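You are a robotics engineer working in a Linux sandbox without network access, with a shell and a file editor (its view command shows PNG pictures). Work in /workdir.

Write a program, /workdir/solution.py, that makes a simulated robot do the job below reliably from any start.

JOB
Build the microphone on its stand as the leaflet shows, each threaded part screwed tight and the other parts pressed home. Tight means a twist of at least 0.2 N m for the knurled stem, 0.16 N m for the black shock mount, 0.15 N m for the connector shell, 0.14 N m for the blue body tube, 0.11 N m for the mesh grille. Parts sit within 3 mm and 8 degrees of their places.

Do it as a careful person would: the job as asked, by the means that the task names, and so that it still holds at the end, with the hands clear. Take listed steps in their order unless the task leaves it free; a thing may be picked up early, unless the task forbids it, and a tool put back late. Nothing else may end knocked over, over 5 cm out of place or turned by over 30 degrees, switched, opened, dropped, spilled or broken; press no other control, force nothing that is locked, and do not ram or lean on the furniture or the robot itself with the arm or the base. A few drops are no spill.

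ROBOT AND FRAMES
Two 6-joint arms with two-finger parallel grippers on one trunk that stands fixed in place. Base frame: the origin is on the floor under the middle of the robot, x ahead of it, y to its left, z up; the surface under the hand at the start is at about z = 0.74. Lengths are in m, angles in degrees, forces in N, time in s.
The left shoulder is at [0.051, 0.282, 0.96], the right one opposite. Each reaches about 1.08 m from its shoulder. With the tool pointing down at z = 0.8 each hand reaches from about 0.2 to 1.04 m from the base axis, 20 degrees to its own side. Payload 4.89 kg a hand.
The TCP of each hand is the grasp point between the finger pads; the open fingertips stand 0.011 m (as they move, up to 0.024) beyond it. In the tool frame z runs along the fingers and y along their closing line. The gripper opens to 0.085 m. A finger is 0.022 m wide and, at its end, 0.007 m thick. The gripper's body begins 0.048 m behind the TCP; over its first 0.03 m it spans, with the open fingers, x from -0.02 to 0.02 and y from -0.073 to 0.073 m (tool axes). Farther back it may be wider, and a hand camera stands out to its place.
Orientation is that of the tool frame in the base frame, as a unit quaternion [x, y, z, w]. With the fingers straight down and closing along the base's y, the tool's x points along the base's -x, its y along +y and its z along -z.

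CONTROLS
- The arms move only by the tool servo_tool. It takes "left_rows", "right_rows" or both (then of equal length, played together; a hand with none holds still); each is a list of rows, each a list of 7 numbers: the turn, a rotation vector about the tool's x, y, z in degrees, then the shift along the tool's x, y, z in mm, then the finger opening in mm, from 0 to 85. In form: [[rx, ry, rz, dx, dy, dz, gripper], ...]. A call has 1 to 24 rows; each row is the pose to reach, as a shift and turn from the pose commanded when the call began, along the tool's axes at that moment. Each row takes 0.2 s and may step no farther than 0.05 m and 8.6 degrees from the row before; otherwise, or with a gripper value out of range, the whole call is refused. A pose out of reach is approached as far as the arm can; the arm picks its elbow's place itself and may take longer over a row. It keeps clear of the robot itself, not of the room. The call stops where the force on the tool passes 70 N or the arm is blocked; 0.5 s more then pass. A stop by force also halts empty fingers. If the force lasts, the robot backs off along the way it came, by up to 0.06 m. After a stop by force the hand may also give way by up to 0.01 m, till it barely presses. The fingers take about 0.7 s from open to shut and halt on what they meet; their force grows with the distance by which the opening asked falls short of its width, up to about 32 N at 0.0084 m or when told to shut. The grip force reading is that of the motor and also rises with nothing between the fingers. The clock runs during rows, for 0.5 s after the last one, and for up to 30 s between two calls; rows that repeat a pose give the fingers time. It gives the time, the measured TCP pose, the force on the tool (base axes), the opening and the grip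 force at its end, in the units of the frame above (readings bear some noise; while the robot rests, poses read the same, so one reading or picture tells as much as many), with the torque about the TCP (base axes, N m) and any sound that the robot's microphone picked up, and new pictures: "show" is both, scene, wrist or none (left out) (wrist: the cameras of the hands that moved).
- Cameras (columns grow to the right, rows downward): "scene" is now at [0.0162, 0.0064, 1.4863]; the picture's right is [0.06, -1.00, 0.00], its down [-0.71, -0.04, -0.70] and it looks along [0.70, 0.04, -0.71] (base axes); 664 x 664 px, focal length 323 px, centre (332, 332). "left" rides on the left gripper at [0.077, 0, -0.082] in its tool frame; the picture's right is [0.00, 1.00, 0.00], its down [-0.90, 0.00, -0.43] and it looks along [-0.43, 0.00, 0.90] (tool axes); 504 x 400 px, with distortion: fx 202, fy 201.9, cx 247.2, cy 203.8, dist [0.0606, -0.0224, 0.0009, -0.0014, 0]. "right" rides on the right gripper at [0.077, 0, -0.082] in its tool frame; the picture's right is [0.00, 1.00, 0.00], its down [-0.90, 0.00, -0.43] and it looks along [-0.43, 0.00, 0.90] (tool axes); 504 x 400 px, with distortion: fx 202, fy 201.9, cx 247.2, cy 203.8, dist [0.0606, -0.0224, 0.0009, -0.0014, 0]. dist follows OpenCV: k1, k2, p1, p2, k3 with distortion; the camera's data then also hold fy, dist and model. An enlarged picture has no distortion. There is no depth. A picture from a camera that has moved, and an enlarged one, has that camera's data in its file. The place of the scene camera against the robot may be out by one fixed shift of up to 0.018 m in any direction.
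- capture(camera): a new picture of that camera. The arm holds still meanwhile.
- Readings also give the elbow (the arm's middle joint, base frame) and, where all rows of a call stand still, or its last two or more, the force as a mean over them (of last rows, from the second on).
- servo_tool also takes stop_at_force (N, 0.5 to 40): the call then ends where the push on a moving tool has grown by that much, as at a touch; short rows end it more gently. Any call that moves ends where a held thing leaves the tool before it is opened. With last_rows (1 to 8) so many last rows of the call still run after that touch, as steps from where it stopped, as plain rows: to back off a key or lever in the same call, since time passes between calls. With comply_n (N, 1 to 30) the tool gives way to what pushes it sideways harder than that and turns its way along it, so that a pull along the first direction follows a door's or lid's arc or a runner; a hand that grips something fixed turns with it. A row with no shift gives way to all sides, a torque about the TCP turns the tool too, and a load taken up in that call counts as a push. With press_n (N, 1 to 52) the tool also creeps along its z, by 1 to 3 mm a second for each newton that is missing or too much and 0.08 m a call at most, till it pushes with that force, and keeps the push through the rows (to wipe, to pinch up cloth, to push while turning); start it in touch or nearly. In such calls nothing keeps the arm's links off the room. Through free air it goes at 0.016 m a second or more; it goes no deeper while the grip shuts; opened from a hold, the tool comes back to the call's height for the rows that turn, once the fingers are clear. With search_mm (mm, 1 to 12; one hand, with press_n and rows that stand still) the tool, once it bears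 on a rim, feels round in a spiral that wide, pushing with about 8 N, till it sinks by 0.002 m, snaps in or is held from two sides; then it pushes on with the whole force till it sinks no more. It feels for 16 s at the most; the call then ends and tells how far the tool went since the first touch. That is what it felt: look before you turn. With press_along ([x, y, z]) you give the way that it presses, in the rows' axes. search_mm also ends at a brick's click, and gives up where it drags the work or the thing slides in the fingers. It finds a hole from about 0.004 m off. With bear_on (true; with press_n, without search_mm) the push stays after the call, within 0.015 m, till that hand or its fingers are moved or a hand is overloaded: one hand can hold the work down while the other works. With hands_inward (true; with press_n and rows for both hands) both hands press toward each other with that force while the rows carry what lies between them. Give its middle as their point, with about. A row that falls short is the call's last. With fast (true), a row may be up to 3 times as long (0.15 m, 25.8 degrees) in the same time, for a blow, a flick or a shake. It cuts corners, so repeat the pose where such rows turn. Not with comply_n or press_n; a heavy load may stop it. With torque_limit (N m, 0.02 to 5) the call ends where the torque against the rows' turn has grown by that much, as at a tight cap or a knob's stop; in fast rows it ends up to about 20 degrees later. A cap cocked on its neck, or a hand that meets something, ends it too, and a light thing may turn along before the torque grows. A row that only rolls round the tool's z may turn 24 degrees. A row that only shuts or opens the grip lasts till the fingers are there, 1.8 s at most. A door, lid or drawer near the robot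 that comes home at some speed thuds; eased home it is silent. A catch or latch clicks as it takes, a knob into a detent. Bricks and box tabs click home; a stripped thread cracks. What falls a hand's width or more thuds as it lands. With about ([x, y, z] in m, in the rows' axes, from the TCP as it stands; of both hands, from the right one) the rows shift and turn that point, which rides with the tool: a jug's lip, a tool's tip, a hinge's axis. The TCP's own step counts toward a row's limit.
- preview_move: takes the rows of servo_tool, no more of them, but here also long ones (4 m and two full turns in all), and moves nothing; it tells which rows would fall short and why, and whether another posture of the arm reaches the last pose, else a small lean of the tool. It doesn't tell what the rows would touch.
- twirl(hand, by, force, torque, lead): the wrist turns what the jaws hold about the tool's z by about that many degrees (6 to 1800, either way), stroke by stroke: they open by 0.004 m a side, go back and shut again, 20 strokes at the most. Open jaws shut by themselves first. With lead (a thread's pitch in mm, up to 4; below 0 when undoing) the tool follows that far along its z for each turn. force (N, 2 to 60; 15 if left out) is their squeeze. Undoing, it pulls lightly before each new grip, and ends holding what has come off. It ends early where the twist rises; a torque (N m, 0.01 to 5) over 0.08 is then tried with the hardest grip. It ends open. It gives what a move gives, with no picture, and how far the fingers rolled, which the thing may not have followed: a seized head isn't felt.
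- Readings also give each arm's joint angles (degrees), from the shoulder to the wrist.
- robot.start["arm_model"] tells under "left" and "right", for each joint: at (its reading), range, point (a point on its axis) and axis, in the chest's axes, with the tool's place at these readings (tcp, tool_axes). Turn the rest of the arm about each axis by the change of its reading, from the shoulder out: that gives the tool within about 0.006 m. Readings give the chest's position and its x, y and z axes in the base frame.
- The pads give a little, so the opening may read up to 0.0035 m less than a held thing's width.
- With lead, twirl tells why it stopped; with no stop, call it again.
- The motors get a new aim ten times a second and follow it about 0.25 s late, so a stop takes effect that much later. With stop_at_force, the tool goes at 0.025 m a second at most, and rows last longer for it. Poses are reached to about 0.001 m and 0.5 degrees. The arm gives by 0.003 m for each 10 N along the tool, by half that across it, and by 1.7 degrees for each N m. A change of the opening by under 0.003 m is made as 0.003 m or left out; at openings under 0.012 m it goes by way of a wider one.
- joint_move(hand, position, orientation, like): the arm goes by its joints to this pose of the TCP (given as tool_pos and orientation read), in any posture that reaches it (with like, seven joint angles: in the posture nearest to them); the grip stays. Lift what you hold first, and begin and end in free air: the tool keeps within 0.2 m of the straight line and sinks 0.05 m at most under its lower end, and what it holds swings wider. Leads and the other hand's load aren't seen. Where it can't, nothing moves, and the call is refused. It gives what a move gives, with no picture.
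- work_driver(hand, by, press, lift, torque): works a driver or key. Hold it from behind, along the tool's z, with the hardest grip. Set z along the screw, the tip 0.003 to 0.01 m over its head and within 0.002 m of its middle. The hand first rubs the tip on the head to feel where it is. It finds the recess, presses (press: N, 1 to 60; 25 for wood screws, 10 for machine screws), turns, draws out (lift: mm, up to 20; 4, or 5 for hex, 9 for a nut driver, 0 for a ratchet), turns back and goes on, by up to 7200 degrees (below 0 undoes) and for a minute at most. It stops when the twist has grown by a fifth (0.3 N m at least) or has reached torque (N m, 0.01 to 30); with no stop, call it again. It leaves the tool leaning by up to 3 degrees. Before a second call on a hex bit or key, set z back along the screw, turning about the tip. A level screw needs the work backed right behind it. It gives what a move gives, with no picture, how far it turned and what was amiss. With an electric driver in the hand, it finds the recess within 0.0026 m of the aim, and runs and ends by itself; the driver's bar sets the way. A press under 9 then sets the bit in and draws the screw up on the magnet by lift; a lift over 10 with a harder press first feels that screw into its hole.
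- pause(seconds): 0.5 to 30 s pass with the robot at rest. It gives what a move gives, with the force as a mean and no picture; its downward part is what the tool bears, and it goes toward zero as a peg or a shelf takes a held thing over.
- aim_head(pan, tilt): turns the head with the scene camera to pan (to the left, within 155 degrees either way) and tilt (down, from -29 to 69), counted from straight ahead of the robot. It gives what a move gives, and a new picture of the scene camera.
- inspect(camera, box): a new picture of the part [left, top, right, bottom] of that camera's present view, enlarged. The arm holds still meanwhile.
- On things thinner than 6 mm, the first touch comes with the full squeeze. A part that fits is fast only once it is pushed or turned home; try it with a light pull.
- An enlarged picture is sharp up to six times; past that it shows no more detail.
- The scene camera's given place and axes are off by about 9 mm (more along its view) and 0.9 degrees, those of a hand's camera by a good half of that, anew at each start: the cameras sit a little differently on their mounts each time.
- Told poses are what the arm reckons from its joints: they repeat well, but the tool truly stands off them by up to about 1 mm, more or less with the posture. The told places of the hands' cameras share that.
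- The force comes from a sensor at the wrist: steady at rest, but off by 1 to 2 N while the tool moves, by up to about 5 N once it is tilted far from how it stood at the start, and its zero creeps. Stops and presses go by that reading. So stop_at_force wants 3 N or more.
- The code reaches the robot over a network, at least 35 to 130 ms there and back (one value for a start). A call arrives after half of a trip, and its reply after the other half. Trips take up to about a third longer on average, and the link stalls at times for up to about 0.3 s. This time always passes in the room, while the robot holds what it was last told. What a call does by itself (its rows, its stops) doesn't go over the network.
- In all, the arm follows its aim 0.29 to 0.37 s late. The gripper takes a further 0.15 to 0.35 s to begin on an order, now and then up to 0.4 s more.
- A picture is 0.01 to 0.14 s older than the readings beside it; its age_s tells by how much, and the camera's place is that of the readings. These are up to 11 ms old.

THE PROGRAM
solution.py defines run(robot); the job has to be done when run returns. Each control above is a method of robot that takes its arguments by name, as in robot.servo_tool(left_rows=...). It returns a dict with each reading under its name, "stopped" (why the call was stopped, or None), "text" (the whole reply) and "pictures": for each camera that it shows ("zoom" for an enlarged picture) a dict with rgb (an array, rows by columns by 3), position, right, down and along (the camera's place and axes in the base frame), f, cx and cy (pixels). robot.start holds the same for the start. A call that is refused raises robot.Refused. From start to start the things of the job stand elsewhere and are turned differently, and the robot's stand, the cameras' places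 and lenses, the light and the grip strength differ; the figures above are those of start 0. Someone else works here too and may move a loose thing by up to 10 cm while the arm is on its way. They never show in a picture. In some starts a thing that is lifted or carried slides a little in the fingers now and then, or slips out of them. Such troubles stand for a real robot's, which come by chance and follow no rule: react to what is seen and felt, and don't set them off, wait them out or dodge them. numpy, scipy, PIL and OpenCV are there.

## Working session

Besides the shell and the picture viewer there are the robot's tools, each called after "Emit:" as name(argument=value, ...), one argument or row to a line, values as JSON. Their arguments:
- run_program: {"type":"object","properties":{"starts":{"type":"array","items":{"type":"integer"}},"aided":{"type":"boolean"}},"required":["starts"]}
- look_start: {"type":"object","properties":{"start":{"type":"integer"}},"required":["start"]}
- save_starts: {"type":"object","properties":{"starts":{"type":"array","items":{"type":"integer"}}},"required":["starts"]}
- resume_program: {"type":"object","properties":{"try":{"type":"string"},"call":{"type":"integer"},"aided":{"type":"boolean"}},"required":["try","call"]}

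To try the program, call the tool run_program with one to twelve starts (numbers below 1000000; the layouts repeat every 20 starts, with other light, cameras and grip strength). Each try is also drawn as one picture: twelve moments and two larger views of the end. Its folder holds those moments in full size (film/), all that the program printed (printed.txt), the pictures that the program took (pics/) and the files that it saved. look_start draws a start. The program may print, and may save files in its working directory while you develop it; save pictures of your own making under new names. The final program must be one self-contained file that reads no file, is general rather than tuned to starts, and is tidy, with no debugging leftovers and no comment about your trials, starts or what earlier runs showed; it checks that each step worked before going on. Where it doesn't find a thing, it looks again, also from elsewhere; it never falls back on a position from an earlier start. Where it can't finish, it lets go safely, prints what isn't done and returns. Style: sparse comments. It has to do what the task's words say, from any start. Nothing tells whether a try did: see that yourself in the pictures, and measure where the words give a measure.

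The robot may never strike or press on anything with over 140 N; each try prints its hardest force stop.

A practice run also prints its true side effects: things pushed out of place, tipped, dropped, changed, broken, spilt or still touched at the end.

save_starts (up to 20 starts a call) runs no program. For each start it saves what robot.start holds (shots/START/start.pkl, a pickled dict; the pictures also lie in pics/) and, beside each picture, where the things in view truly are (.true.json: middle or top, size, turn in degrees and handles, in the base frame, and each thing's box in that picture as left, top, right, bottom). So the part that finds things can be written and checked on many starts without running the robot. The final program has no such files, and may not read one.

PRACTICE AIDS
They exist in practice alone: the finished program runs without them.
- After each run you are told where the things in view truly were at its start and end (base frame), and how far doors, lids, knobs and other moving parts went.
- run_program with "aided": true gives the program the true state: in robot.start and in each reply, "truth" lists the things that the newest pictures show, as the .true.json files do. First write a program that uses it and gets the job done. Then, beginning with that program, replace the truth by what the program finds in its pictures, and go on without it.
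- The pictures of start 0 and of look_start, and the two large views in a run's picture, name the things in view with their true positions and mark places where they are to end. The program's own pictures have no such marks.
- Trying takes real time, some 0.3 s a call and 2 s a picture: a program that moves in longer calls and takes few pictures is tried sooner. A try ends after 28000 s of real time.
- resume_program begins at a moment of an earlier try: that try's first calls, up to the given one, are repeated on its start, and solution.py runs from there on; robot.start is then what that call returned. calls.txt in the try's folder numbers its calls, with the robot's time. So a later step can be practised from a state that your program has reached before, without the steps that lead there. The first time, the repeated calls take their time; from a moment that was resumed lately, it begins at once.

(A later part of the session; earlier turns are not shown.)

```bash
cd /workdir; cat src/f_hand.py; cat src/d_parts.py
```

```text
# ---------------------------------------------------------------- moving a hand

SKIN = 3 * MM


class Hand:
    """One arm: its readings, the pose last commanded, what it holds, and moves that keep clear of the room."""

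    def __init__(self, robot, name, world):
        self.robot, self.name, self.world, self.reply = robot, name, world, robot.start
        self.chain = Chain(robot.start["arm_model"][name], np.array(robot.start["chest position"]))
        self.home = pose(PARKED * self.chain.mirror, DOWN)
        centres, radii = self.chain.balls(self.chain.inverse(self.home)[0])
        self.parked = np.column_stack([np.vstack([centres, apply(self.home, HAND_OUTLINE[:, :3])]),
                                       np.append(radii, HAND_OUTLINE[:, 3])])
        self.eye = Eye()
        self.aim, self.opening = self.pose, min(self.width, WIDEST)
        self.held = self.hold = self.imprint = self.down = self.other = None
        self.shunned = np.zeros((0, 4, 4))

    def read(self, key):
        return np.array(self.reply[f"{self.name}_{key}"])

    @property
    def pose(self):
        return pose(self.read("tool_pos"), Rotation.from_quat(self.read("orientation")).as_matrix())

    @property
    def width(self):
        return float(self.read("width"))

    @property
    def load(self):
        if self.held is None:
            return np.zeros((0, 4))
        return np.column_stack([apply(self.hold, self.held.balls[:, :3]), self.held.balls[:, 3]])

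    def clearance(self, T, opening=None, ignore=(), margin=12 * MM):
        """For each pose the least distance to anything; below zero where it can't be taken."""
        opening = self.opening if opening is None else opening
        q, slack = self.chain.inverse(T)
        room = np.minimum(slack * 0.01, self.world.height(apply(T, finger_corners(opening)), 0.7 * MM).min(axis=-1))
        solids, arm = self.world.solids(ignore), self.other.parked
        for balls, share in ((hand_balls(opening), 0.25), (None, 1), (np.vstack([finger_balls(opening), self.load]), 0)):
            ok = np.flatnonzero(room > -0.02)
            if len(ok):
                centres, radii = self.chain.balls(q[ok]) if balls is None else (apply(T[ok], balls[:, :3]), balls[:, 3])
                room[ok] = np.minimum(room[ok], self._room(centres, radii + share * margin, solids, arm))
        return room

    def _room(self, centres, radii, solids, arm):
        room = self.world.height(centres, radii).min(axis=-1)
        low, high = centres.min(axis=1) - radii.max(), centres.max(axis=1) + radii.max()

        def near(point, reach):
            return np.flatnonzero(norm(np.maximum(0, np.maximum(low - point, point - high))) < reach + 0.02)

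        for solid in solids:
            if len(k := near(pos(solid.T), norm(solid.half))):
                room[k] = np.minimum(room[k], (solid.distance(centres[k]) - radii - SKIN).min(axis=-1))
        for ball in arm:
            if len(k := near(ball[:3], ball[3] + 0.01)):
                room[k] = np.minimum(room[k], (norm(centres[k] - ball[:3]) - radii - ball[3] - 0.01).min(axis=-1))
        return np.minimum(room, 0.02)

    def effort(self, T):
        """How far the joints have to turn to reach each pose, in half turns."""
        return np.abs(self.chain.inverse(T)[0] - self.chain.inverse(self.aim)[0]).max(axis=-1) / 180

    def distrust(self, T):
        """How often something has gone wrong near each pose."""
        distance, angle = gap(T[:, None], self.shunned)
        return np.sum(np.exp(-(distance / 0.04) ** 2 - (angle / 25) ** 2), axis=-1)

    def fail(self, why):
        self.shunned = np.concatenate([self.shunned, self.aim[None]])
        self.aim = self.pose
        raise Trouble(why)

    def _arc(self, A, B):
        qa, qb = self.chain.inverse(A)[0], self.chain.inverse(B)[0]
        n = int(max(np.abs(qb - qa).max() / 2.5, gap(A, B)[0] / 0.01)) + 1
        path = self.chain.forward(qa + (qb - qa) * np.arange(1, n + 1)[:, None] / n)
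        path[-1] = B
        return path

    def _leg(self, A, B):
        """The straight way with the last joint turning the way round that keeps it off its limits."""
        arc = self._arc(A, B)
        return pose(pos(between(A, B, len(arc))), rot(arc))

    def _routes(self, A, B, detours):
        """Ways from A to B, each as its key poses and the kind of legs between them."""
        yield [A, B], self._leg
        top, rng, straight = max(pos(A)[2], pos(B)[2]), np.random.default_rng(0), self._leg(A, B)
        for rise in (0.0, 0.03, 0.06, 0.1, 0.15, 0.22, 0.3):
            for back_a, back_b in ((0, 0), (0.06, 0), (0, 0.06), (0.06, 0.06), (0.12, 0.12)):
                a, b = A @ pose([0, 0, -back_a]), B @ pose([0, 0, -back_b])
                yield [A, a, *(shifted(T, EZ * max(0, top + rise - pos(T)[2])) for T in (a, b)), b, B], self._leg
        for _ in range(detours):
            a, b = (shifted(T, rng.normal(0, 0.05, 3) + EZ * rng.uniform(0.02, 0.25)) for T in (A, B))
            via = pose((pos(a) + pos(b)) / 2 + rng.normal(0, 0.08, 3) + EZ * 0.1, turn(EZ, rng.uniform(-90, 90)) @ DOWN)
            yield [A, a, via, b, B], self._arc
        for _ in range(400 if self.held else 0):
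            count = len(straight)
            places, turns = straight[np.sort(rng.integers(-count, 2 * count, (2, 2))).clip(0, count - 1)]
            rise = EZ * rng.uniform(0, 0.4) ** 2
            vias = pose(pos(places) + rise + rng.normal(0, 0.07, (2, 3)) * [1, 1, 0], rot(turns))
            yield [A, shifted(A, rise * rng.random()), *vias, shifted(B, rise * rng.random()), B], self._leg

    def _hazard(self, keys):
        """A measure of how long a way keeps the held part high over the board or near the table's edge."""
        keys = np.array(keys)
        x, y, z = apply(inv(self.world.bench.T), self.held.centre(keys @ self.hold)).T
        risk = z + 4 * np.maximum(0, 0.4 * z - y - BOARD_HALF[1] + 0.02) + 2 * np.maximum(0, np.abs(x) - BOARD_HALF[0])
        distance, angle = gap(keys[:-1], keys[1:])
        return np.maximum(distance, angle * 0.003) @ (risk[:-1] + risk[1:])

    def route(self, B):
        """The legs of a free way to B, or None. Near its ends a way needs no more room than they have."""
        ends = np.stack([self.aim, B])
        rooms = self.clearance(ends)

        def free(path, margin):
            distance, angle = gap(path, ends[:, None])
            wanted = np.min(rooms[:, None] - 2 * MM + 7 * margin * (distance + angle * MM), axis=0)
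            return np.all(self.clearance(path) >= np.minimum(wanted, margin))

        for margin, detours in ((0.014, 20), (0.002, 200)) if rooms[1] > -0.012 else ():
            routes = self._routes(*ends, detours)
            for keys, leg in sorted(routes, key=lambda route: self._hazard(route[0])) if self.held else routes:
                if free(np.array(keys), margin):
                    legs = [leg(a, b) for a, b in zip(keys, keys[1:])]
                    path = np.concatenate([ends[:1], *legs])
                    jumps = np.abs(np.diff(self.chain.inverse(path)[0], axis=0))
                    if jumps.max() < 25 and free(path[::5], margin) and free(path, margin):
                        return legs
        return None

    def park(self):
        if gap(self.aim, self.home)[0] > 0.01:
            self._go(self.home)

    def travel(self, T, opening=None):
        """Goes to a pose by a free way. Only one hand at a time leaves its parking place."""
        self.other.park()
        self.opening = self.opening if opening is None else opening
        self._go(T)

    def _go(self, T):
        legs = self.route(T)
        if legs is None:
            raise Trouble(f"the {self.name} hand has no free way")
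        path = []
        for leg in legs:
            paces = np.cumsum(np.where(self.clearance(leg) < 0.018, 0.6, 0.33 if self.held else 0.25)[::-1])[::-1]
            path += list(leg[np.diff(np.ceil(paces), append=0) != 0])
        self.follow(path)

    def line(self, T, step=0.02):
        self.follow(between(self.aim, T, int(gap(self.aim, T)[0] / step) + 1))

    def follow(self, path):
        """Plays poses in free air, cut into steps that the controller accepts."""
        steps, last = [], self.aim
        for T in path:
            distance, angle = gap(last, T)
            if distance > 1e-5 or angle > 0.01:
                steps += list(between(last, T, int(max(distance / 0.045, angle / 8.2)) + 1))
            last = T
        for i in range(0, len(steps), 20):
            if self.servo(steps[i:i + 20]):
                self.fail(f"the {self.name} hand was stopped: {self.reply['stopped']}")
            distance, angle = gap(self.pose, self.aim)
            if distance > 0.01 or angle > 5:
                self.fail(f"the {self.name} hand fell short")

    def servo(self, poses, **options):
        """One call of the controller; tells whether it was stopped."""
        local = inv(self.aim) @ np.array(poses)
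        rows = np.column_stack([rotvec(rot(local)), pos(local) / MM, np.full(len(local), self.opening / MM)])
        try:
            self.reply = self.robot.servo_tool(**{f"{self.name}_rows": rows.tolist()}, **options)
        except self.robot.Refused as refusal:
            self.fail(f"a move of the {self.name} hand was refused: {refusal}")
        stopped = self.reply["stopped"]
        self.aim = self.pose if stopped or "press_n" in options else poses[-1]
        if self.held and stopped and "left the tool" in stopped:
            name, self.held.hint, self.held = self.held.name, pos(self.aim), None
            self.fail(f"the {name} slipped out of the fingers")
        return bool(stopped)

    def twirl(self, degrees, lead):
        """Turns what is between the fingers until it resists; returns the angle turned and whether it resisted."""
        self.reply = self.robot.twirl(hand=self.name, by=degrees, force=10, torque=0.08, lead=lead)
        self.aim, self.opening, stopped = self.pose, min(self.width, WIDEST), self.reply["stopped"]
        if stopped and "twist" not in stopped:
            self.fail(f"the {self.name} hand could not turn the part: {stopped}")
        return abs(self.reply["fingers rolled"]), bool(stopped)

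    def rest(self, seconds=0.5):
        self.reply = self.robot.pause(seconds=seconds)

    def settle(self, T):
        """Goes straight to a pose in free air, and takes out the drift between command and reading."""
        self.line(T, 0.01)
        self.rest()
        error = pos(self.pose) - pos(T)
        self.aim = pose(pos(T) + error * (0.5 if norm(error) < MM else 1), rot(self.pose))
        self.servo([T])

    def touch(self, way, step, force=4.0):
        """Shifts by a vector until the tool meets something, and tells whether it did."""
        start, count = self.aim, int(norm(way) / step) + 1
        path = between(start, shifted(start, way), count)
        for i in range(0, count, 24):
            if self.servo(path[i:i + 24], stop_at_force=force):
                if "commanded pose now lies on the row" in self.reply["stopped"]:
                    self.aim = shifted(start, unit(way) * ((pos(self.pose) - pos(start)) @ unit(way)))
                return True
        return False

    def feel(self, T, step, force=5.0):
        """Goes straight to a pose, and tells whether something in the way stopped it twice at one place."""
        last = None
        for _ in range(4):
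            if not self.touch(pos(T) - pos(self.aim), step, force):
                return False
            if last is not None and norm(pos(self.pose) - last) < 1.5 * MM:
                break
            last, step = pos(self.pose), min(step, MM)
        return True

    def press(self, force, rows=7):
        """Pushes straight down and eases off again; tells whether something was heard to snap in."""
        snapped = False
        for push, count in ((force, rows), (2, 6)):
            self.servo([self.aim] * count, press_n=push, press_along=(-EZ @ rot(self.aim)).tolist())
            snapped |= self.heard("snap")
        return snapped

    def heard(self, sound):
        return any(line.startswith("heard") and sound in line for line in self.reply["text"].splitlines())

    def grip(self, opening):
        self.opening = float(np.clip(opening, 0, WIDEST))
        self.servo([self.aim])

    def picture(self, point, radius):
        """An enlarged view of a ball round a point."""
        self.rest()
        tool, lens = self.pose, self.robot.start["pictures"][self.name]
        x, y, z = apply(inv(tool @ CAMERA @ self.eye.fix), point[None])[0]
        r2 = (x * x + y * y) / z ** 2
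        middle = np.array([x, y]) / z * (1 + lens["dist"][0] * r2 + lens["dist"][1] * r2 ** 2) * lens["f"]
        size = np.array(lens["rgb"].shape[1::-1])
        half = np.clip(lens["f"] * radius / z * (1 + r2 / 2) / size[1], 1 / 12, 1 / 2) * size
        middle = np.clip(middle + [lens["cx"], lens["cy"]], half, size - half)
        reply = self.robot.inspect(camera=self.name, box=np.r_[middle - half, middle + half].astype(int).tolist())
        return View(reply["pictures"]["zoom"], self.eye, [(piece, tool) for piece in finger_pieces(self.width)])
# ---------------------------------------------------------------- the things of the job

TABLE = 0.74
BOARD = TABLE + 0.012
BOARD_HALF = np.array([0.4, 0.265])
HOLDER = np.array([300, -190])
SOCKET = 62
PLATE_RADIUS, PLATE_TOP = 0.078, 0.021
POP = "pop screen"
LEAFLET = pose([0, 0.141, 0.134], turn(EX, -30))

# Heights of the part's bottom over the board in mm: when home, when set on loosely, when it has surely entered,
# and when it misses and meets the rim. Then the grasp from above: closing line, width and fingertip height in mm.
# Then the push that gets it to enter and the one that gets it home (N), or the twist that makes it tight (N m).
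Joint = namedtuple("Joint", "name seat rest inside rim line width tips nudge push twist keyed", defaults=(0, 0, 0, False))
JOINTS = [
    Joint("damper", 21, 21, 38, 41, None, 42, 1.8, nudge=8, push=14),
    Joint("stem", 30.5, 33.5, 38, 41, None, 26, 7, twist=0.42),
    Joint("mount", 58.7, 61.7, 65, 68, None, 55, 21, twist=0.45),
    Joint("shell", 74, 77, 86, 89, None, 48, 16, twist=0.5),
    Joint("transformer", 109.3, 117, 114, 117, None, 34, 3, nudge=20, push=26, keyed=True),
    Joint("circuit board", 125.7, 133, 130, 133, EY, 2, 35, nudge=20, push=26, keyed=True),
    Joint("tube", 102, 105, 106.8, 108.5, None, 47.8, 58, twist=0.36),
    Joint("deck", 183, 184.5, 186.5, 188.5, None, 22, 9.8, push=26),
    Joint("capsule", 203, 211, 208, 211, EY, 9, 18, nudge=13, push=20, keyed=True),
    Joint("grille", 181.5, 184.5, 187.2, 192.3, None, 50.3, 45, twist=0.3),
    Joint(POP, 23, 24.5, 32, 36.4, EY, 11.6, 228, push=25, keyed=True),
]

# Mean and spread of red over blue, green over both, and brightness, as logarithms against the board's mat.
COLOURS = {
    "mat": ((0, 0, -0.05), (0.14, 0.05, 0.3)), "shade": ((-0.25, 0.06, -0.55), (0.16, 0.05, 0.3)),
    "wood": ((0.7, 0.02, 0), (0.2, 0.05, 0.35)),
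    "black": ((-0.08, 0.08, -1.5), (0.22, 0.12, 0.5)), "dark": ((0, 0.14, -1.0), (0.22, 0.07, 0.45)),
    "steel": ((0.1, 0.05, -0.5), (0.33, 0.07, 0.45)), "cream": ((0.45, 0, 0.3), (0.22, 0.06, 0.4)),
    "gold": ((1.25, 0.29, -0.8), (0.45, 0.11, 0.5)), "copper": ((1.55, 0.06, -0.6), (0.5, 0.08, 0.45)),
    "red": ((1.5, -0.5, -0.7), (0.4, 0.12, 0.5)), "green": ((-0.1, 0.7, -0.7), (0.3, 0.22, 0.4)),
    "blue": ((-1.1, 0.06, -0.9), (0.3, 0.12, 0.35)),
}

PIECES = {
    "bench": [Box("mat", (794, 524, 1), (0, 0, -0.5)), Box("cream", (421, 3, 297), T=LEAFLET),
              Box("black", (24, 14, 15), (*HOLDER, 7.5)), rod("wood", 9, 0, 11, -270, -164),
              rod("wood", 6, 0, 10, 150, -15), rod("wood", 4, 0, 10, 142, -185), rod("wood", 4, 0, 10, 158, -185)],
    "foot": [Lathe("dark", (0, 0), (164, 0), (164, 15), (154, 21), (0, 21)), rod("steel", 8.7, 21, 41),
             *slotted("dark", (24, 16, 15.2), (15, 6.6), (0, -SOCKET, 28.6))],
    "damper": [Lathe("red", (11.2, 0), (42, 0), (42, 9.2), (11.2, 9.2), (11.2, 0))],
    "stem": [Lathe("glittering", (0, 12), (10.5, 12), (10.5, 0), (26, 0), (26, 27), (24.2, 28), (0, 28)),
             rod("glittering", 9.3, 28, 38)],
    "mount": [Lathe("black", (0, 12), (55, 12), (55, 30.4), (49.5, 30.4), (49.5, 14.4), (0, 14.4)),
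              Lathe("steel", (79, 10.5), (90.5, 10.5)), rod("black", 24, 0, 12)],
    "shell": [Lathe("steel", (0, 0), (48, 0), (48, 26.7), (45.7, 27.9), (0, 27.9)),
              Lathe("gold", (40.2, 27.9), (38.2, 35), (6, 35), (6, 42.8), (0, 42.8))],
    "transformer": [rod("copper", 34, 0, 15.4), *(rod("gold", 4, 15.4, 24.5, x) for x in (-8, 8))],
    "circuit board": [Box("dark", (28, 11, 10), (0, 0, 5)), Box("green", (30, 2, 39), (0, 0, 29.5)),
                      *(Box("red", (8.5, 3.5, 11), (7 * s, 2.75 * s, 20)) for s in (-1, 1)),
                      *(Box("dark", (9, 1.5, 8), (-6 * s, 1.75 * s, 20)) for s in (-1, 1))],
    "tube": [Lathe("blue", (41, 79), (41, 0), (47.8, 0), (47.8, 79), (43.7, 79)),
             Lathe("gold", (43.7, 79), (43.7, 86.8), (41, 86.8), (41, 79))],
    "deck": [Lathe("cream", (0, 0), (40.3, 0), (40.3, 6), (44, 6), (44, 8.2), (22, 8.2), (22, 19.2), (0, 19.2)),
             rod("gold", 5.8, 19.2, 27)],
    "capsule": [rod("black", 14, 0, 11), Lathe("gold", (0, -4.5), (32, -4.5), (32, 4.5), (0, 4.5), T=facing(26)),
                *(Lathe("cream", (21.5, y), (26.5, y), T=facing(26)) for y in (-4.8, 4.8))],
    "grille": [Lathe("glittering", (0, 70), (46, 70), (46, 0), (50.5, 0), (50.5, 13.6), (50.2, 71.5), (0, 71.5))],
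    "blade": [Box("steel", (14, 5, 14), (0, 0, 7)), Box("black", (21, 12, 14), (0, 0, 21)), rod("black", 9.5, 28, 162)],
}
PLATE = PIECES["foot"][0]
PIECES[POP] = PIECES["blade"] + [
    Lathe("black", (76, -5.8), (87.5, -5.8), (87.5, 5.8), (76, 5.8), (76, -5.8), T=facing(204)),
    Lathe("black", (0, 0), (76, 0), T=facing(204))]

# Lines that help to tell a part, but are too dense to measure by.
MARKS = {"grille": [Lathe("steel", (50.4, z)) for z in np.arange(17, 70, 6.8)],
         "stem": [Line(26.2, angle, 2, 26) for angle in range(0, 360, 24)]}

# Parts that mirror their surroundings show less plainly than others, by so much.
FAINT = {"stem": 0.2}

# For parts that look much the same end for end: the height of the body's middle, and edges of the upper end alone.
ENDS = {"stem": (14, [rod("steel", 9.5, 30, 38)]), "grille": (35.75, [Lathe("steel", (50.4, z)) for z in range(60, 70)])}

# The angles from upright at which a part can rest (about its x; below zero, about its y), the likeliest first.
STANCES = {
    "foot": (0,), POP: (90, -79, 98, 82, 74, 66, 56, 45),
    "damper": (0, 90), "tube": (90, 0, 180), "transformer": (0, 90, 149),
    "deck": (0, 134), "shell": (0, 90, 151), "circuit board": (92, 76, 0, -90), "capsule": (95, 0, -75), "mount": (0, 180),
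    "grille": (90, 0, 180), "stem": (90, 0),
}
```

```bash
cd /workdir; cat src/g_world.py; cat dev/wrap.py
```

```text
# ---------------------------------------------------------------- the bench and what lies on it

TRUNK = [Solid(pose([-0.05, 0, 0.4]), [0.26, 0.6, 0.4]), Solid(pose([-0.02, 0, 1.2]), [0.04, 0.4]),
         Solid(pose([-0.02, 0, 1.5]), [0.08, 0.06])]
SURROUNDINGS = [Solid(pose([0, 0.57, 0.5]), [2, 0.1, 1]), Solid(pose([1.17, 0, 0.5]), [0.1, 2, 1]),
                Solid(pose([-1.03, 0.1, 0]), [0.4, 0.4, 0.12])]
FLAT = [3, 3, FIXED, FIXED, FIXED, 5]
STEP = 4 * MM
POSSIBLE, LIKELY, SURE, PLAIN = 0.1, 0.3, 0.7, 1.1
PATIENCE = 400

Find = namedtuple("Find", "rating thing T centre")


class World:
    """Keeps the pose of every thing, and finds it out with the cameras."""

    def __init__(self, robot):
        self.robot, self.scene = robot, Eye()
        self.things = {name: Thing(name) for name in STANCES}
        self.bench, self.stack = Thing("bench"), self.things["foot"]
        # Fingers may come nearer to the foot's plate than to other things, to take a part that has fallen on it.
        self.stack.solids[1] = self.stack.solids[1].at(pose(-EZ * 2 * MM))
        left, right = self.hands = [Hand(robot, name, self) for name in ("left", "right")]
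        left.other, right.other = right, left

    def known(self, ignore=()):
        return [thing for thing in self.things.values() if thing.T is not None and thing not in ignore]

    def missing(self):
        return [thing for thing in self.things.values()
                if thing.T is None and all(hand.held is not thing for hand in self.hands)]

    def placed(self, *ignore):
        return self.bench.placed()[1:] + [piece for thing in self.known(ignore) for piece in thing.placed()]

    def solids(self, ignore=()):
        return (TRUNK + [solid.at(self.bench.T) for solid in SURROUNDINGS + self.bench.solids[1:]]
                + [solid.at(thing.T) for thing in self.known(ignore) for solid in thing.solids])

    def distance(self, points, ignore=()):
        return np.min([solid.distance(points) for solid in self.solids(ignore)], axis=0)

    def height(self, points, radii=0.0):
        """How far balls stay above the board or the table."""
        local = np.abs((points - pos(self.bench.T)) @ rot(self.bench.T))
        beyond = np.maximum(local[..., 0] - BOARD_HALF[0], local[..., 1] - BOARD_HALF[1])
        return points[..., 2] - radii - np.where(beyond < radii + 4 * MM, BOARD, TABLE)

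    def on_plate(self, points):
        return self.stack.T is not None and norm((points - pos(self.stack.T))[..., :2]) < PLATE_RADIUS

    def below(self, points):
        """Where points come down on the table, the board or the foot's plate."""
        return points - np.multiply.outer(self.height(points) - PLATE_TOP * self.on_plate(points), EZ)

    def runway(self, thing):
        """How far a part could roll or creep before it tips over the board's edge."""
        if thing is self.stack or self.on_stack(thing):
            return np.inf
        inside = BOARD_HALF - np.abs(apply(inv(self.bench.T), thing.centre()[None])[0, :2])
        if not thing.round or abs(thing.tilt - 90) > 20:
            return inside[1] + 0.02
        return np.min(inside / np.maximum(np.abs(unit(np.cross(axis_of(thing.T), EZ) @ rot(self.bench.T))[:2]), 0.5))

    def hands_for(self, point, first=None):
        return sorted(self.hands, key=lambda hand: (hand is not first, -point[1] * hand.chain.mirror[1]))

    def begin(self):
        for hand in self.hands:
            hand.follow([shifted(hand.aim, EZ * 0.06), hand.home])
        self.find_bench()
        for _ in range(5):
            try:
                return self.first_survey()
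            except Trouble as trouble:
                print(f"foot: {trouble}")
        raise Trouble("the foot can't be found")

    def first_survey(self):
        """Finds the foot, sets all cameras right by it, and then finds the other parts."""
        tiles = self.tiles()
        self.find_in_holder(tiles)
        self.find_foot(tiles)
        wide = [self.calibrate(hand) for hand in self.hands]
        for span in (0.04, 0.02, 0.008, 0.004):
            fit(wide, self.bench, [20, 20, FIXED, FIXED, FIXED, 1.5], span, self.placed()[len(self.bench.pieces) - 1:])
        both = Thing("bench")
        both.T = self.bench.T
        both.add("foot", inv(self.bench.T) @ self.stack.T)
        for span, play in ((0.05, 12), (0.025, 8), (0.008, 5), (0.003, 3)):
            fit(tiles, both, [FIXED] * 6, span, eye_play=[play] * 3 + [play / 10] * 3)
        self.things[POP].T = None
        self.find_rest(tiles)

    def find_foot(self, views):
        self.stack.T = None
        for x in (None, 0, -0.22, 0.22):
            if x is not None:
                point = pos(self.bench.T @ pose([x, -0.07, 0]))
                views = self.look(self.hands_for(point)[0], point, 0.3, 1, 0.25)
                self.learn_mat(views[0])
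            self.accept(self.find(views, self.stack, STANCES["foot"], self.places()), LIKELY)
            if self.stack.T is not None:
                return
        raise Trouble("the foot is not on the bench")

    def find_bench(self):
        starts = pose([0, 0, BOARD], turn(EZ, np.arange(-114, -65, 2.0)))
        for pan in (None, 0, 20, -20):
            reply = self.robot.capture(camera="scene") if pan is None else self.robot.aim_head(pan=pan, tilt=50)
            view = View(reply["pictures"]["scene"], self.scene)
            if search([view], self.bench, starts, grid(0.35, 0.35, 0.008) + [0.7, 0, 0], 0.008, grain=40) > 0.25:
                for span in (0.015, 0.006):
                    fit([view], self.bench, [15, 15, FIXED, FIXED, FIXED, 2], span, eye_play=[0.1, 0.1, 8, 1, 1, 1])
                return self.learn_mat(view)
        raise Trouble("the work board is not in sight")

    def learn_mat(self, view):
        points = apply(self.bench.T, grid(*(BOARD_HALF - 0.04), 0.01))
        u, v = view.project(points[view.sees(points, self.placed())]).astype(int).T
        view.eye.mat = np.median(view.rgb[v, u], axis=0)

    def calibrate(self, hand):
        """Learns from views of the foot how a hand's camera truly sits; returns a wide view of the bench."""
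        foot, others = self.stack, self.placed(self.stack)
        views = self.look(hand, foot.centre(), 0.135, 4, 0.11, foot) + self.look(hand, foot.centre(), 0.12, 2, 0.22, foot)
        hand.eye.fix, start, places = np.eye(4), foot.T, []
        for view in views[:4]:
            search([view], foot, start[None], grid(0.06, 0.06, STEP), STEP, others, grain=20)
            places.append(pos(foot.T))
        foot.T = pose(np.mean(places, axis=0), rot(start))
        for span in (0.016, 0.008, 0.003, 0.002, 0.001):
            if span == 0.002:
                self.find_socket(views)
            match = fit(views, foot, [8, 8, FIXED, FIXED, FIXED, 2], span, others, eye_play=[4, 4, 5, 0.6, 0.6, 0.6])
        if np.median(match) < 0.3:
            foot.lose()
        wide = hand.picture(foot.centre(), 1.0)
        self.learn_mat(wide)
        return wide

    def find_socket(self, views):
        poses = self.stack.T @ pose(R=turn(EZ, np.arange(0, 360, 2.0)))
        choose(views, self.stack, poses, PIECES["foot"][2:], self.placed(self.stack))

    def places(self):
        return self.below(apply(self.bench.T, grid(0.48, 0.285, STEP)))

    def tiles(self):
        """Enlarged views from the head that together cover the bench."""
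        for hand in self.hands:
            hand.park()
        whole, tiles = View(self.robot.capture(camera="scene")["pictures"]["scene"], self.scene), []
        for x in (-0.32, 0, 0.32):
            for y in (-0.17, 0.11):
                uv = whole.project(apply(self.bench.T, Box("mat", (420, 350, 60), (x / MM, y / MM, 30)).hull()))
                middle, half = (uv.min(axis=0) + uv.max(axis=0)) / 2, max(np.ptp(uv, axis=0).max() / 2, 55)
                box = np.clip(np.r_[middle - half, middle + half], 0, np.tile(whole.size, 2)).astype(int)
                tiles.append(View(self.robot.inspect(camera="scene", box=box.tolist())["pictures"]["zoom"], self.scene))
        return tiles

    def survey(self):
        """Finds anew every thing that isn't held; what the head can't see is taken to be where it was."""
        tiles = self.tiles()
        for thing in self.things.values():
            thing.seen_by = None
        for thing in [thing for thing in self.known() if not self.still_there(tiles, thing)]:
            thing.T, thing.hint = None, thing.centre()
        self.find_rest(tiles)

    def still_there(self, tiles, thing):
        view, others, T = facing_view(tiles, thing.centre()), self.placed(thing), thing.T
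        if self.on_stack(thing) or view.sees(view.surface(thing, T)[0], others).mean() < 0.4:
            return True
        search([view], thing, T[None], grid(0.006, 0.006, 2 * MM), 2 * MM, others)
        there = self.rating([view], thing, fit([view], thing, FLAT, 2 * MM, others)) > LIKELY
        thing.T = T
        return there

    def on_stack(self, thing):
        """Whether a part sits at its place on the stand, home or not."""
        if thing is self.stack or self.stack.T is None:
            return False
        return norm((pos(inv(self.stack.T) @ thing.T) - seat_of(thing.name))[:2]) < 0.012 and thing.tilt < 20

    def find_rest(self, tiles):
        """Finds what is missing; the hands look where the head is unsure, then where it can't see, then all over.

        The longer they look in vain, the weaker a find may be."""
        places = self.places()
        local = apply(inv(self.bench.T), places)
        likely = np.where((np.abs(local[:, 0]) < BOARD_HALF[0]) & (local[:, 1] < 0.08), 1.0, 0.05)
        unvisited, end, finds = np.ones(len(places), bool), time.process_time() + PATIENCE, []
        for count in range(30):
            if count < 10 and (count == 0 or all(thing.hint is None for thing in self.missing())):
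                self.note_hints(self.find_all(tiles, places[unvisited]))
            if not self.missing() or time.process_time() > end:
                break
            if hinted := next((thing for thing in self.missing() if thing.hint is not None), None):
                point, hinted.hint = self.below(hinted.hint), None
            else:
                seen = np.any([self.shown(tile, places) for tile in tiles], axis=0)
                weights = likely * unvisited * np.where(seen, 0.03, 1) * (self.distance(places + EZ * 0.01) > 0.01)
                weights = weights.reshape(-1, len(np.unique(local[:, 0].round(4))))
                point = places[ndimage.gaussian_filter(weights, 0.03 / STEP).argmax()]
            unvisited &= norm(places - point) > 0.03
            try:
                views = self.look(self.hands_for(point)[0], point + EZ * 0.015, 0.13, 1, 0.15)
            except Trouble:
                continue
            new = self.find_all(views, places)
            self.note_hints([find for find in new if find.rating > 0.45 and norm(find.centre - point) > 0.06
                             and all(norm(find.centre - old.centre) > 0.03 for old in finds)])
            finds += new
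            self.accept(finds, SURE - 0.04 * count)
            unvisited &= ~self.shown(views[0], places, 0.035)
        self.accept(finds, LIKELY)

    def shown(self, view, places, margin=0.015):
        others = self.placed()
        return np.all([view.sees(places + EZ * 0.015 + way * margin, others) for way in (EX, -EX, EY, -EY)], axis=0)

    def find_all(self, views, places):
        """Looks for each missing thing, first as it most likely rests; returns the finds, sure or not."""
        if self.things[POP] in self.missing():
            self.find_in_holder(views)
        finds = []
        for kinds in (slice(0, 1), slice(1, None)):
            for thing in self.missing():
                finds += self.find(views, thing, STANCES[thing.name][kinds], places)
            self.accept(finds, SURE)
        return finds

    def accept(self, finds, least):
        for find in sorted(finds, key=lambda find: -find.rating):
            if find.rating >= least and find.thing.T is None and self.has_room(find.thing, find.centre):
                find.thing.T, find.thing.hint = find.T, None

    def note_hints(self, finds):
        for find in sorted(finds, key=lambda find: find.rating):
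            if find.thing.T is None and self.has_room(find.thing, find.centre):
                find.thing.hint = find.centre

    def has_room(self, thing, centres):
        return self.distance(centres) > 0.35 * np.ptp(thing.hull, axis=0).min()

    def holder(self):
        return self.bench.T @ pose([*HOLDER * MM, 2 * MM])

    def find_in_holder(self, views):
        pop = self.things[POP]
        pop.T = self.holder()
        view, others = facing_view(views, pop.centre()), self.placed(pop)
        search([view], pop, pop.T[None], grid(0.016, 0.016, 2 * MM), 2 * MM, others)
        if self.rating([view], pop, fit([view], pop, FLAT, 4 * MM, others)) < LIKELY:
            pop.T = None

    def find(self, views, thing, tilts, places):
        """Searches the places for a thing, each in the view that shows it best; returns the best find, if any."""
        if not tilts:
            return []
        others, starts = self.placed(), thing.stances(tilts, 12)
        lift = thing.centre(starts).mean(axis=0)
        places = places[self.has_room(thing, places + lift)]
        owners = np.abs([view.project(places + lift) / view.size - 0.5 for view in views]).max(axis=-1).argmin(axis=0)
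        scores, plate = np.full(len(places), -2.0), [i for i, (piece, _) in enumerate(others) if piece is PLATE]
        for k, view in enumerate(views):
            own = np.flatnonzero(owners == k)
            hits = first_hit(others + view.blockers, pos(view.T), places[own] + lift - pos(view.T))[1]
            own = own[(hits < 0) | (np.isin(hits, plate) & self.on_plate(places[own]))]
            scores[own] = rate(view, thing, starts, places[own], STEP, loose=True).max(axis=0)
        best, found = LIKELY, None
        for _ in range(8):
            j = scores.argmax()
            if scores[j] < -0.6 or best > PLAIN:
                break
            scores[norm(places - places[j]) < 0.012] = -2
            rating = self.locate([views[owners[j]]], thing, tilts, places[j], max(0.006, thing.reach / 10))
            rating -= 0.15 * sum(norm(thing.centre() - place) < 0.015 for place in thing.refuted)
            if rating > best:
                best, found = rating, thing.T
        thing.T, finds = None, [] if found is None else [Find(best, thing, found, thing.centre(found))]
        self.accept(finds, PLAIN)
        return finds

    def locate(self, views, thing, tilts, place, half):
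        """Fits a resting thing near a place; returns how well it fits."""
        others = self.placed(thing)
        search(views, thing, thing.stances(tilts, 6), place + grid(half, half, 2 * MM), 2 * MM, others)
        fit(views, thing, FLAT, 3 * MM, others)
        if thing.name in ENDS and abs(thing.tilt - 90) < 20:
< truncated lines 293-302 >
...Under 0.3 by chance, and about 1 or more where a loose thing is plainly at its pose."""
        others, centre = self.placed(thing), thing.centre()
        if thing.name == POP and thing.tilt < 20:
            return 2.5 * np.mean(match) - 0.65
        others = [(piece, T) for piece, T in others if piece is not PLATE or not self.on_plate(centre)]
        evidence = [view.evidence(thing, thing.T, max(2, round(MM / view.pixel(centre))), STILL,
                                  view.blockers + others, 16, loose=True) for view in views]
        return np.mean(evidence) + np.mean(match) + FAINT.get(thing.name, 0)

    def look(self, hand, point, radius, count=2, distance=0.07, thing=None):
        """Views of a point from different sides, with the tool as upright and near as may be."""
        leans = [(0, EX)] + [(lean, turn(EZ, bearing)[0]) for lean in (20, 40) for bearing in range(0, 360, 45)]
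        R = np.concatenate([turn(axis, lean) @ turn(EZ, np.arange(0, 360, 30.0)) @ DOWN for lean, axis in leans])
        aims = [(x, 0, distance + more) for x in (0, 0.06) for more in (0, 0.035, 0.08, 0.14)]
        poses = np.concatenate([pose(point - R @ aim, R) for aim in aims])
        costs = np.repeat([10 * x + 12 * (z - distance) for x, _, z in aims], len(R))
        costs = costs + angle_between(axis_of(poses), -EZ) / 15
        eyes, others = pos(poses @ CAMERA), self.placed(thing)
        for offset in 0.3 * min(radius, 0.05) * np.array([EX, -EX, EY, -EY]):
            costs += first_hit(others, point + offset, eyes - point - offset)[0] < 1
        if thing is not None:
            costs += 4 * (first_hit(thing.placed(), point, eyes - point)[0] < 1) * (thing.distance(
                apply(inv(thing.T), point[None]))[0] > 0)
        views, hand.opening = [], WIDEST
        for _ in range(count):
            total = costs + 0.3 * hand.effort(poses) + 3 * hand.distrust(poses)
            for view in views:
                total += 3 * np.exp(-(angle_between(eyes - point, pos(view.T) - point) / 32) ** 2)
            T = next((T for T in free_poses(hand, poses[np.argsort(total)], 0.012) if hand.route(T)), None)
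            if T is None:
                raise Trouble(f"the {hand.name} hand has no place to look from")
            hand.travel(T)
            views.append(hand.picture(point, radius))
        return views

    def sight(self, hand, thing):
        """Measures a loose part from close by."""
        before, centre, tilt = thing.T, thing.centre(), thing.tilt
        views = self.look(hand, centre, thing.reach + 0.02, 2, max(thing.reach, 0.05) + centre[2] - BOARD, thing)
        stances, finds = STANCES[thing.name], [(POSSIBLE, None)]
        for tilts in ([stance for stance in stances if abs(abs(stance) - tilt) < 25] or stances, stances):
            rating = self.locate(views, thing, tilts, self.below(centre), 0.018)
            finds.append((rating, thing.T))
            for span in (6 * MM, 3 * MM, 1.5 * MM):
                match = fit(views, thing, [3, 3, 3, 6, 6, 3], span, self.placed(thing))
            overhangs = np.ptp(self.below(apply(thing.T, thing.hull))[:, 2]) > MM
            if overhangs or gap(finds[-1][1], thing.T)[1] > 3:
                finds.append((self.rating(views, thing, match) + (0.05 if overhangs else -0.1), thing.T))
            if rating > PLAIN:
                break
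        thing.T = max(finds, key=lambda find: find[0])[1]
        if thing.T is None:
            thing.T = before
            thing.lose()
        thing.seen_by = hand if norm((thing.centre() - centre)[:2]) < 0.012 else None

    def sight_foot(self, hand):
        """Measures where the foot stands and how it is turned."""
        foot = pos(self.stack.T) + EZ * 0.02
        views = self.look(hand, foot, 0.11, 2, 0.09 + 0.5 * self.stack.hull[:, 2].max())
        self.sight_stack(hand, views, 0.014)
        self.find_socket(views)
        fit(views, self.stack, FLAT, 2 * MM, self.placed(self.stack))

    def sight_stack(self, hand, views, half=0.008):
        stack, others = self.stack, self.placed(self.stack)
        search(views, stack, stack.T[None], grid(half, half, 2 * MM), 2 * MM, others, grain=30)
        for span in (3 * MM, 1.5 * MM):
            match = fit(views, stack, [3, 3, FIXED, FIXED, FIXED, 1], span, others)
        if np.mean(match) < 0.25:
            stack.lose()
        stack.seen_by = hand


def seat_of(name, height=0):
    """The point over the foot, at a height in mm, where a part goes."""
    return np.array([0, -SOCKET * (name == POP), height]) * MM


def facing_view(views, point):
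    return min(views, key=lambda view: np.abs(view.project(point) / view.size - 0.5).max())


def free_poses(hand, poses, room):
    for i in range(0, len(poses), 100):
        yield from poses[i:i + 100][hand.clearance(poses[i:i + 100]) > room]
"""Development wrapper: logs what the job does, against the truth where aided."""
import sys,os,time,pickle,functools,traceback; sys.path.insert(0,'/workdir/dev')
import full
from full import *
from mock import named
from vt import draw
np.set_printoptions(precision=2,suppress=True,linewidth=220)
S=type('S',(),dict(n=0,truth={},t=0,depth=0,job=None,pic=0,verbose=False,stop=None,troubles=0,limit=4,holds=[]))
LOG=open('log.txt','w')
def say(*a): print('%4d %5.0f'%(S.n,S.t),*a,flush=True,file=LOG)
S.drops={}; S.due=None; S.rng=np.random.default_rng(int(os.getcwd().split('start')[-1]) if 'start' in os.getcwd() else 0); S.chance=1; S.cpu=500
def dropped(robot,kw):
    """Opens the fingers on the way, as if the part had slipped."""
    key=[k for k in kw if k.endswith('_rows')][0]; h=S.job and [h for h in S.job.world.hands if h.name==key[:-5]][0]
    if not h or h.held is None or S.due is None or len(kw)>1 or len(kw[key])<4: return None
    rows=np.array(kw[key]); m=int(S.rng.integers(0,len(rows))); S.due=None; S.drops[h.held.name]-=1
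    rows=rows[:m+3]; shut=rows[0,6]; rows[m:,6]=min(85,h.width/MM+10)
    robot.servo_tool(**{key:rows.tolist()}); r=robot.servo_tool(**{key:[[0]*6+[shut]]}); S.n+=1
    say('DROP',h.held.name,'at',apply(inv(h.world.bench.T),h.held.centre(pose(r[h.name+'_tool_pos'],Rotation.from_quat(r[h.name+'_orientation']).as_matrix())@h.hold)[None])[0]/MM)
    return {**r,'stopped':'the held thing left the tool'}
class Spy:
    def __init__(s,robot): s._r=robot; s.start=robot.start; s.Refused=robot.Refused
    def __getattr__(s,k):
        def f(**kw):
            if S.troubles>S.limit or S.n>2600 or time.process_time()>S.cpu: say('GUARD'); raise SystemExit
            r=dropped(s._r,kw) if k=='servo_tool' else None
            r=r or getattr(s._r,k)(**kw); S.n+=1; S.t=r.get('t',S.t)
            if k=='inspect': S.pic=r['pictures']['zoom']
            if 'truth' in r and r.get('pictures'): S.truth.update(named(r['truth']))
            extra=[l[:90] for l in r['text'].split('\n') if l.startswith(('heard','fingers rolled','sound'))]
            h=kw.get('hand') or ('left' if 'left_rows' in kw else 'right')
            if k=='twirl' and not r['stopped']: S.tw=getattr(S,'tw',[])+[r['fingers rolled']]
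            elif k=='twirl': say(' . twirl',sum(getattr(S,'tw',[])),'+',r['fingers rolled'],r['stopped'][:18],'z%.1f'%((r[h+'_tool_pos'][2]-BOARD)/MM),'j6',r[h+'_joint angles'][6],'w%.1f'%(r[h+'_width']/MM)); S.tw=[]
            elif r.get('stopped') and not ('stop_at_force' in kw or 'torque_limit' in kw): say(' . STOP',r['stopped'][:150],r[h+'_force'])
            elif extra or kw.get('press_n',0)>2 or 'torque_limit' in kw:
                say(' .',k[:5],{a:b for a,b in kw.items() if a in('press_n','torque_limit')} or '',extra or '',(r['stopped'] or '')[:18],'z%.1f'%((r[h+'_tool_pos'][2]-BOARD)/MM),'F',r[h+'_force'],'tz',r[h+'_wrist_torque'][2],'j6',r[h+'_joint angles'][6],'w%.1f'%(r[h+'_width']/MM))
            return r
        return f
def err(th,T=None):
    T=th.T if T is None else T
    t=S.truth.get(th.name)
    if T is None: return 'lost'
    if not t: return ''
    c=pos(T) if th.name=='foot' else th.centre(T); d=(c-t['centre'])/MM
    if th.name=='foot': return 'err %s yaw %.1f'%(d[:2],wrap(heading(axis_of(T,0))-t['yaw']))
    return 'err %s tilt %.0f/%.0f'%(d,angle_between(axis_of(T),EZ),t['tilt'])+(' yaw %.1f'%wrap(heading(axis_of(T,0))-t['yaw'],180) if th.name in('transformer','circuit board','capsule','pop screen') else '')
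def hook(cls,name,before=None,after=None):
    f=getattr(cls,name)
    @functools.wraps(f)
    def g(*a,**k):
        if before: before(*a,**k)
        try: r=f(*a,**k)
        except Trouble as e:
            if not hasattr(e,'told'): say('!! in',name,e,[f.name for f in traceback.extract_tb(e.__traceback__)[1:] if f.name!='g'])
            e.told=1; S.troubles+=name=='build_in' or name=='secure'; raise
        except Exception as e:
            if not hasattr(e,'told'): say('!! BUG',traceback.format_exc()); S.troubles+=1
            e.told=1; raise
        if after: after(r,*a,**k)
        return r
    setattr(cls,name,g)
last={}
def _fit(r,views,thing,*a,**k):
    last['fit']=(r,views,thing,thing.T)
    if len(views)==1 and a[1:2]==(MM,) and a[0][0]>1: say('  ',thing.name,shot('blade'))
hook(full,'fit',after=_fit)
def shot(tag):
    r,views,th,T=last['fit']; keep=th.T; th.T=T
    cv2.imwrite('o%04d_%s.jpg'%(S.n,tag.replace(' ','')),np.hstack([draw(v,[th]) for v in views])[...,::-1]); th.T=keep
    return 'm%s'%r
def _rating(r,*a,**k): last['rating']=last.get('rating',[])[-3:]+[r]
hook(World,'rating',after=_rating)
hook(World,'calibrate',after=lambda r,w,h:say('calibrated',h.name,pos(h.eye.fix)/MM,rotvec(rot(h.eye.fix)),shot('cal'),err(w.stack),'mat',h.eye.mat))
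hook(World,'find_rest',after=lambda r,w,t:[say('  ',th.name,err(th)) for th in w.things.values() if th.T is None or th.name in S.truth and th.name!='foot' and norm((th.centre()-S.truth[th.name]['centre'])[:2])>.004] and 0 or say('surveyed; missing',[t.name for t in w.missing()]))
def _find(r,w,views,th,tilts,places):
    if r and (r[0][0]<.9 or len(views)==1): say('  find',th.name,len(views),'%.2f'%r[0][0],err(th,r[0].T),'at',r[0].centre[:2])
hook(World,'find',after=_find)
hook(World,'sight',after=lambda r,w,h,th:say('sight',h.name,th.name,shot('sight'+th.name),np.array(last['rating'][-2:]),err(th)))
hook(World,'sight_stack',after=lambda r,w,h,*a:say('stack',h.name,shot('stack'),err(w.stack)))
hook(World,'sight_foot',after=lambda r,w,h,*a:say('foot',h.name,err(w.stack)))
hook(Job,'sight_upright',after=lambda r,j,h,th:say('upright',th.name,shot('up'+th.name),err(th),'over seat',np.array(j.over_seat(j.todo[0],th.T))/MM))
def _save(j,joint):
    say('=====',joint.name,'cpu %.0f'%time.process_time()); w=j.world; hs=w.hands; keep=(w.robot,[h.reply for h in hs])
    w.robot=None
    for h in hs: h.robot=None; h.reply={k:v for k,v in h.reply.items() if k!='pictures'}
    pickle.dump(j,open('job_%s_%d.pkl'%(joint.name.replace(' ',''),S.n),'wb'))
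    w.robot=keep[0]
    for h in hs: h.robot=keep[0]
    if S.stop==joint.name: raise SystemExit
hook(Job,'insist',before=_save)
hook(Job,'build_in'); hook(Job,'secure'); hook(Job,'let_go'); hook(World,'survey'); hook(World,'begin')
hook(Job,'carry_out',before=lambda j,m:m.thing.seen_by is m.hand and say('shift',m.thing.name,m.hand.name,'cost %.1f'%m.cost,'lean %.0f->%.0f'%(angle_between(axis_of(m.thing.T@m.grasp.T),-EZ),angle_between(axis_of(m.goal@m.grasp.T),-EZ)),'tilt %.0f'%angle_between(axis_of(m.goal),EZ),'w%.0f'%(m.grasp.width/MM),'to',pos(m.goal)[:2]))
def dump(h,kind,**k):
    p={a:b for a,b in S.pic.items() if a!='rgb'}; p['png']=cv2.imencode('.jpg',S.pic['rgb'],[1,97])[1]
    S.holds.append(dict(k,kind=kind,n=S.n,pic=p,tool=h.pose,hold=h.hold,width=h.width,fix=h.eye.fix,mat=h.eye.mat,name=h.held.name,truth=S.truth.get(h.held.name)))
    pickle.dump(S.holds,open('holds.pkl','wb'))
hook(Job,'take',after=lambda r,j,h,p,g:(say('took',p.name,'w%.1f'%(h.width/MM),'f',h.read('finger_force'),'marks',len(h.imprint[0]),err(p,h.pose@h.hold)),dump(h,'take')))
hook(View,'likeness',after=lambda r,*a:last.update(like=last['like']+[r]))
def _held(r,j,h,**k):
    b=last['hold']; p=h.held; L=np.array(last['like']); dump(h,'check',before=b)
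    d=(p.centre(h.hold)-p.centre(b))/MM
    if len(L): say('  SLID' if r or norm(d)>.1 else '  hold','%.2f/%.2f'%(L[len(L)//2,10 if k else 2],L.max()),*([d,r] if r or norm(d)>.1 else []),err(p,h.pose@h.hold))
hook(Job,'check_hold',before=lambda j,h,**k:last.update(hold=h.hold,like=[]),after=_held)
def _tight(r,j,h,joint,*a):
    if S.truth and S.verbose: h.robot.capture(camera=h.name); say('   yaws',[(k,S.truth[k]['yaw']) for k in ('foot','stem','mount','shell','tube','grille') if k in S.truth and (k==joint.name or k not in j.world.things or k=='foot')])
hook(Job,'stroke',after=_tight)
hook(Job,'check_stack',after=lambda r,j,h,*a:say('  hover',shot('hover'),(pos(last['fit'][3])-pos(j.world.stack.T))/MM))
hook(Job,'note_rim',before=lambda j,h,*a:last.update(hold=h.hold),after=lambda r,j,h,*a:say('  rim',(pos(h.hold)-pos(last['hold']))/MM,err(h.held,h.pose@h.hold)))
hook(Job,'see_blade',after=lambda r,j,h,*a:say('  blade',(pos(h.hold)-pos(last['hold']))/MM,err(h.held,h.pose@h.hold)))
def _touch(r,h,way,step,force=4):
    if force==3.5 and h.held: j=S.job; say('  hop',(pos(h.pose@h.hold)-pos(j.seat(j.todo[0],j.todo[0].rim)))/MM,'S' if r else '',h.read('force'))
hook(Hand,'touch',after=_touch)
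hook(Hand,'fail',before=lambda h,why:'short' in why and say(h.reply['text'][:900],'\naim',pos(h.aim)/MM,h.chain.inverse(h.aim)))
hook(Job,'take',after=lambda r,j,h,p,g:setattr(S,'due',1 if S.drops.get(p.name,0)>0 and S.rng.random()<S.chance else None))
def run(robot,resume=None,stop=None,verbose=False,limit=4,only=None,drops={},chance=1):
    S.drops,S.chance=dict(drops),chance
    if only: hook(Job,'do',before=lambda j:setattr(j,'todo',[J for J in JOINTS if J.name in only]))
    spy=Spy(robot); S.stop,S.verbose,S.limit=stop,verbose,limit
    if resume:
        import glob; f=glob.glob('/workdir/runs/%s*/job_%s_*.pkl'%resume)[0]; S.n=int(f[:-4].split('_')[-1])
        st=pickle.load(open('/workdir/shots/0/start.pkl','rb')); spy.start={**st,**robot.start,'pictures':st['pictures']}
        j=pickle.load(open(f,'rb')); j.world.robot=spy; j.todo=[J for J in JOINTS if J.name in [t[0] for t in j.todo]]
        for h in j.world.hands: h.robot=spy
        if robot.start['t']>j.world.hands[0].reply['t']+5 and robot.start['t']>j.world.hands[1].reply['t']+5:
            for h in j.world.hands: h.reply=spy.start; h.aim=h.pose; h.opening=min(h.width,WIDEST)
        S.job=j; World.begin=lambda s:0; Job.__init__=lambda s,r:(s.__dict__.update(j.__dict__),setattr(S,'job',s))[0]
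    else: hook(Job,'do',before=lambda j:setattr(S,'job',j))
    try: full.run(spy)
    except SystemExit: pass
    except Exception: traceback.print_exc(file=sys.stdout)
    import resource; say('end cpu %.0f rss %.0fMB'%(time.process_time(),resource.getrusage(0).ru_maxrss/1024)); print('left:',[j.name for j in S.job.todo],S.n,'calls')
```

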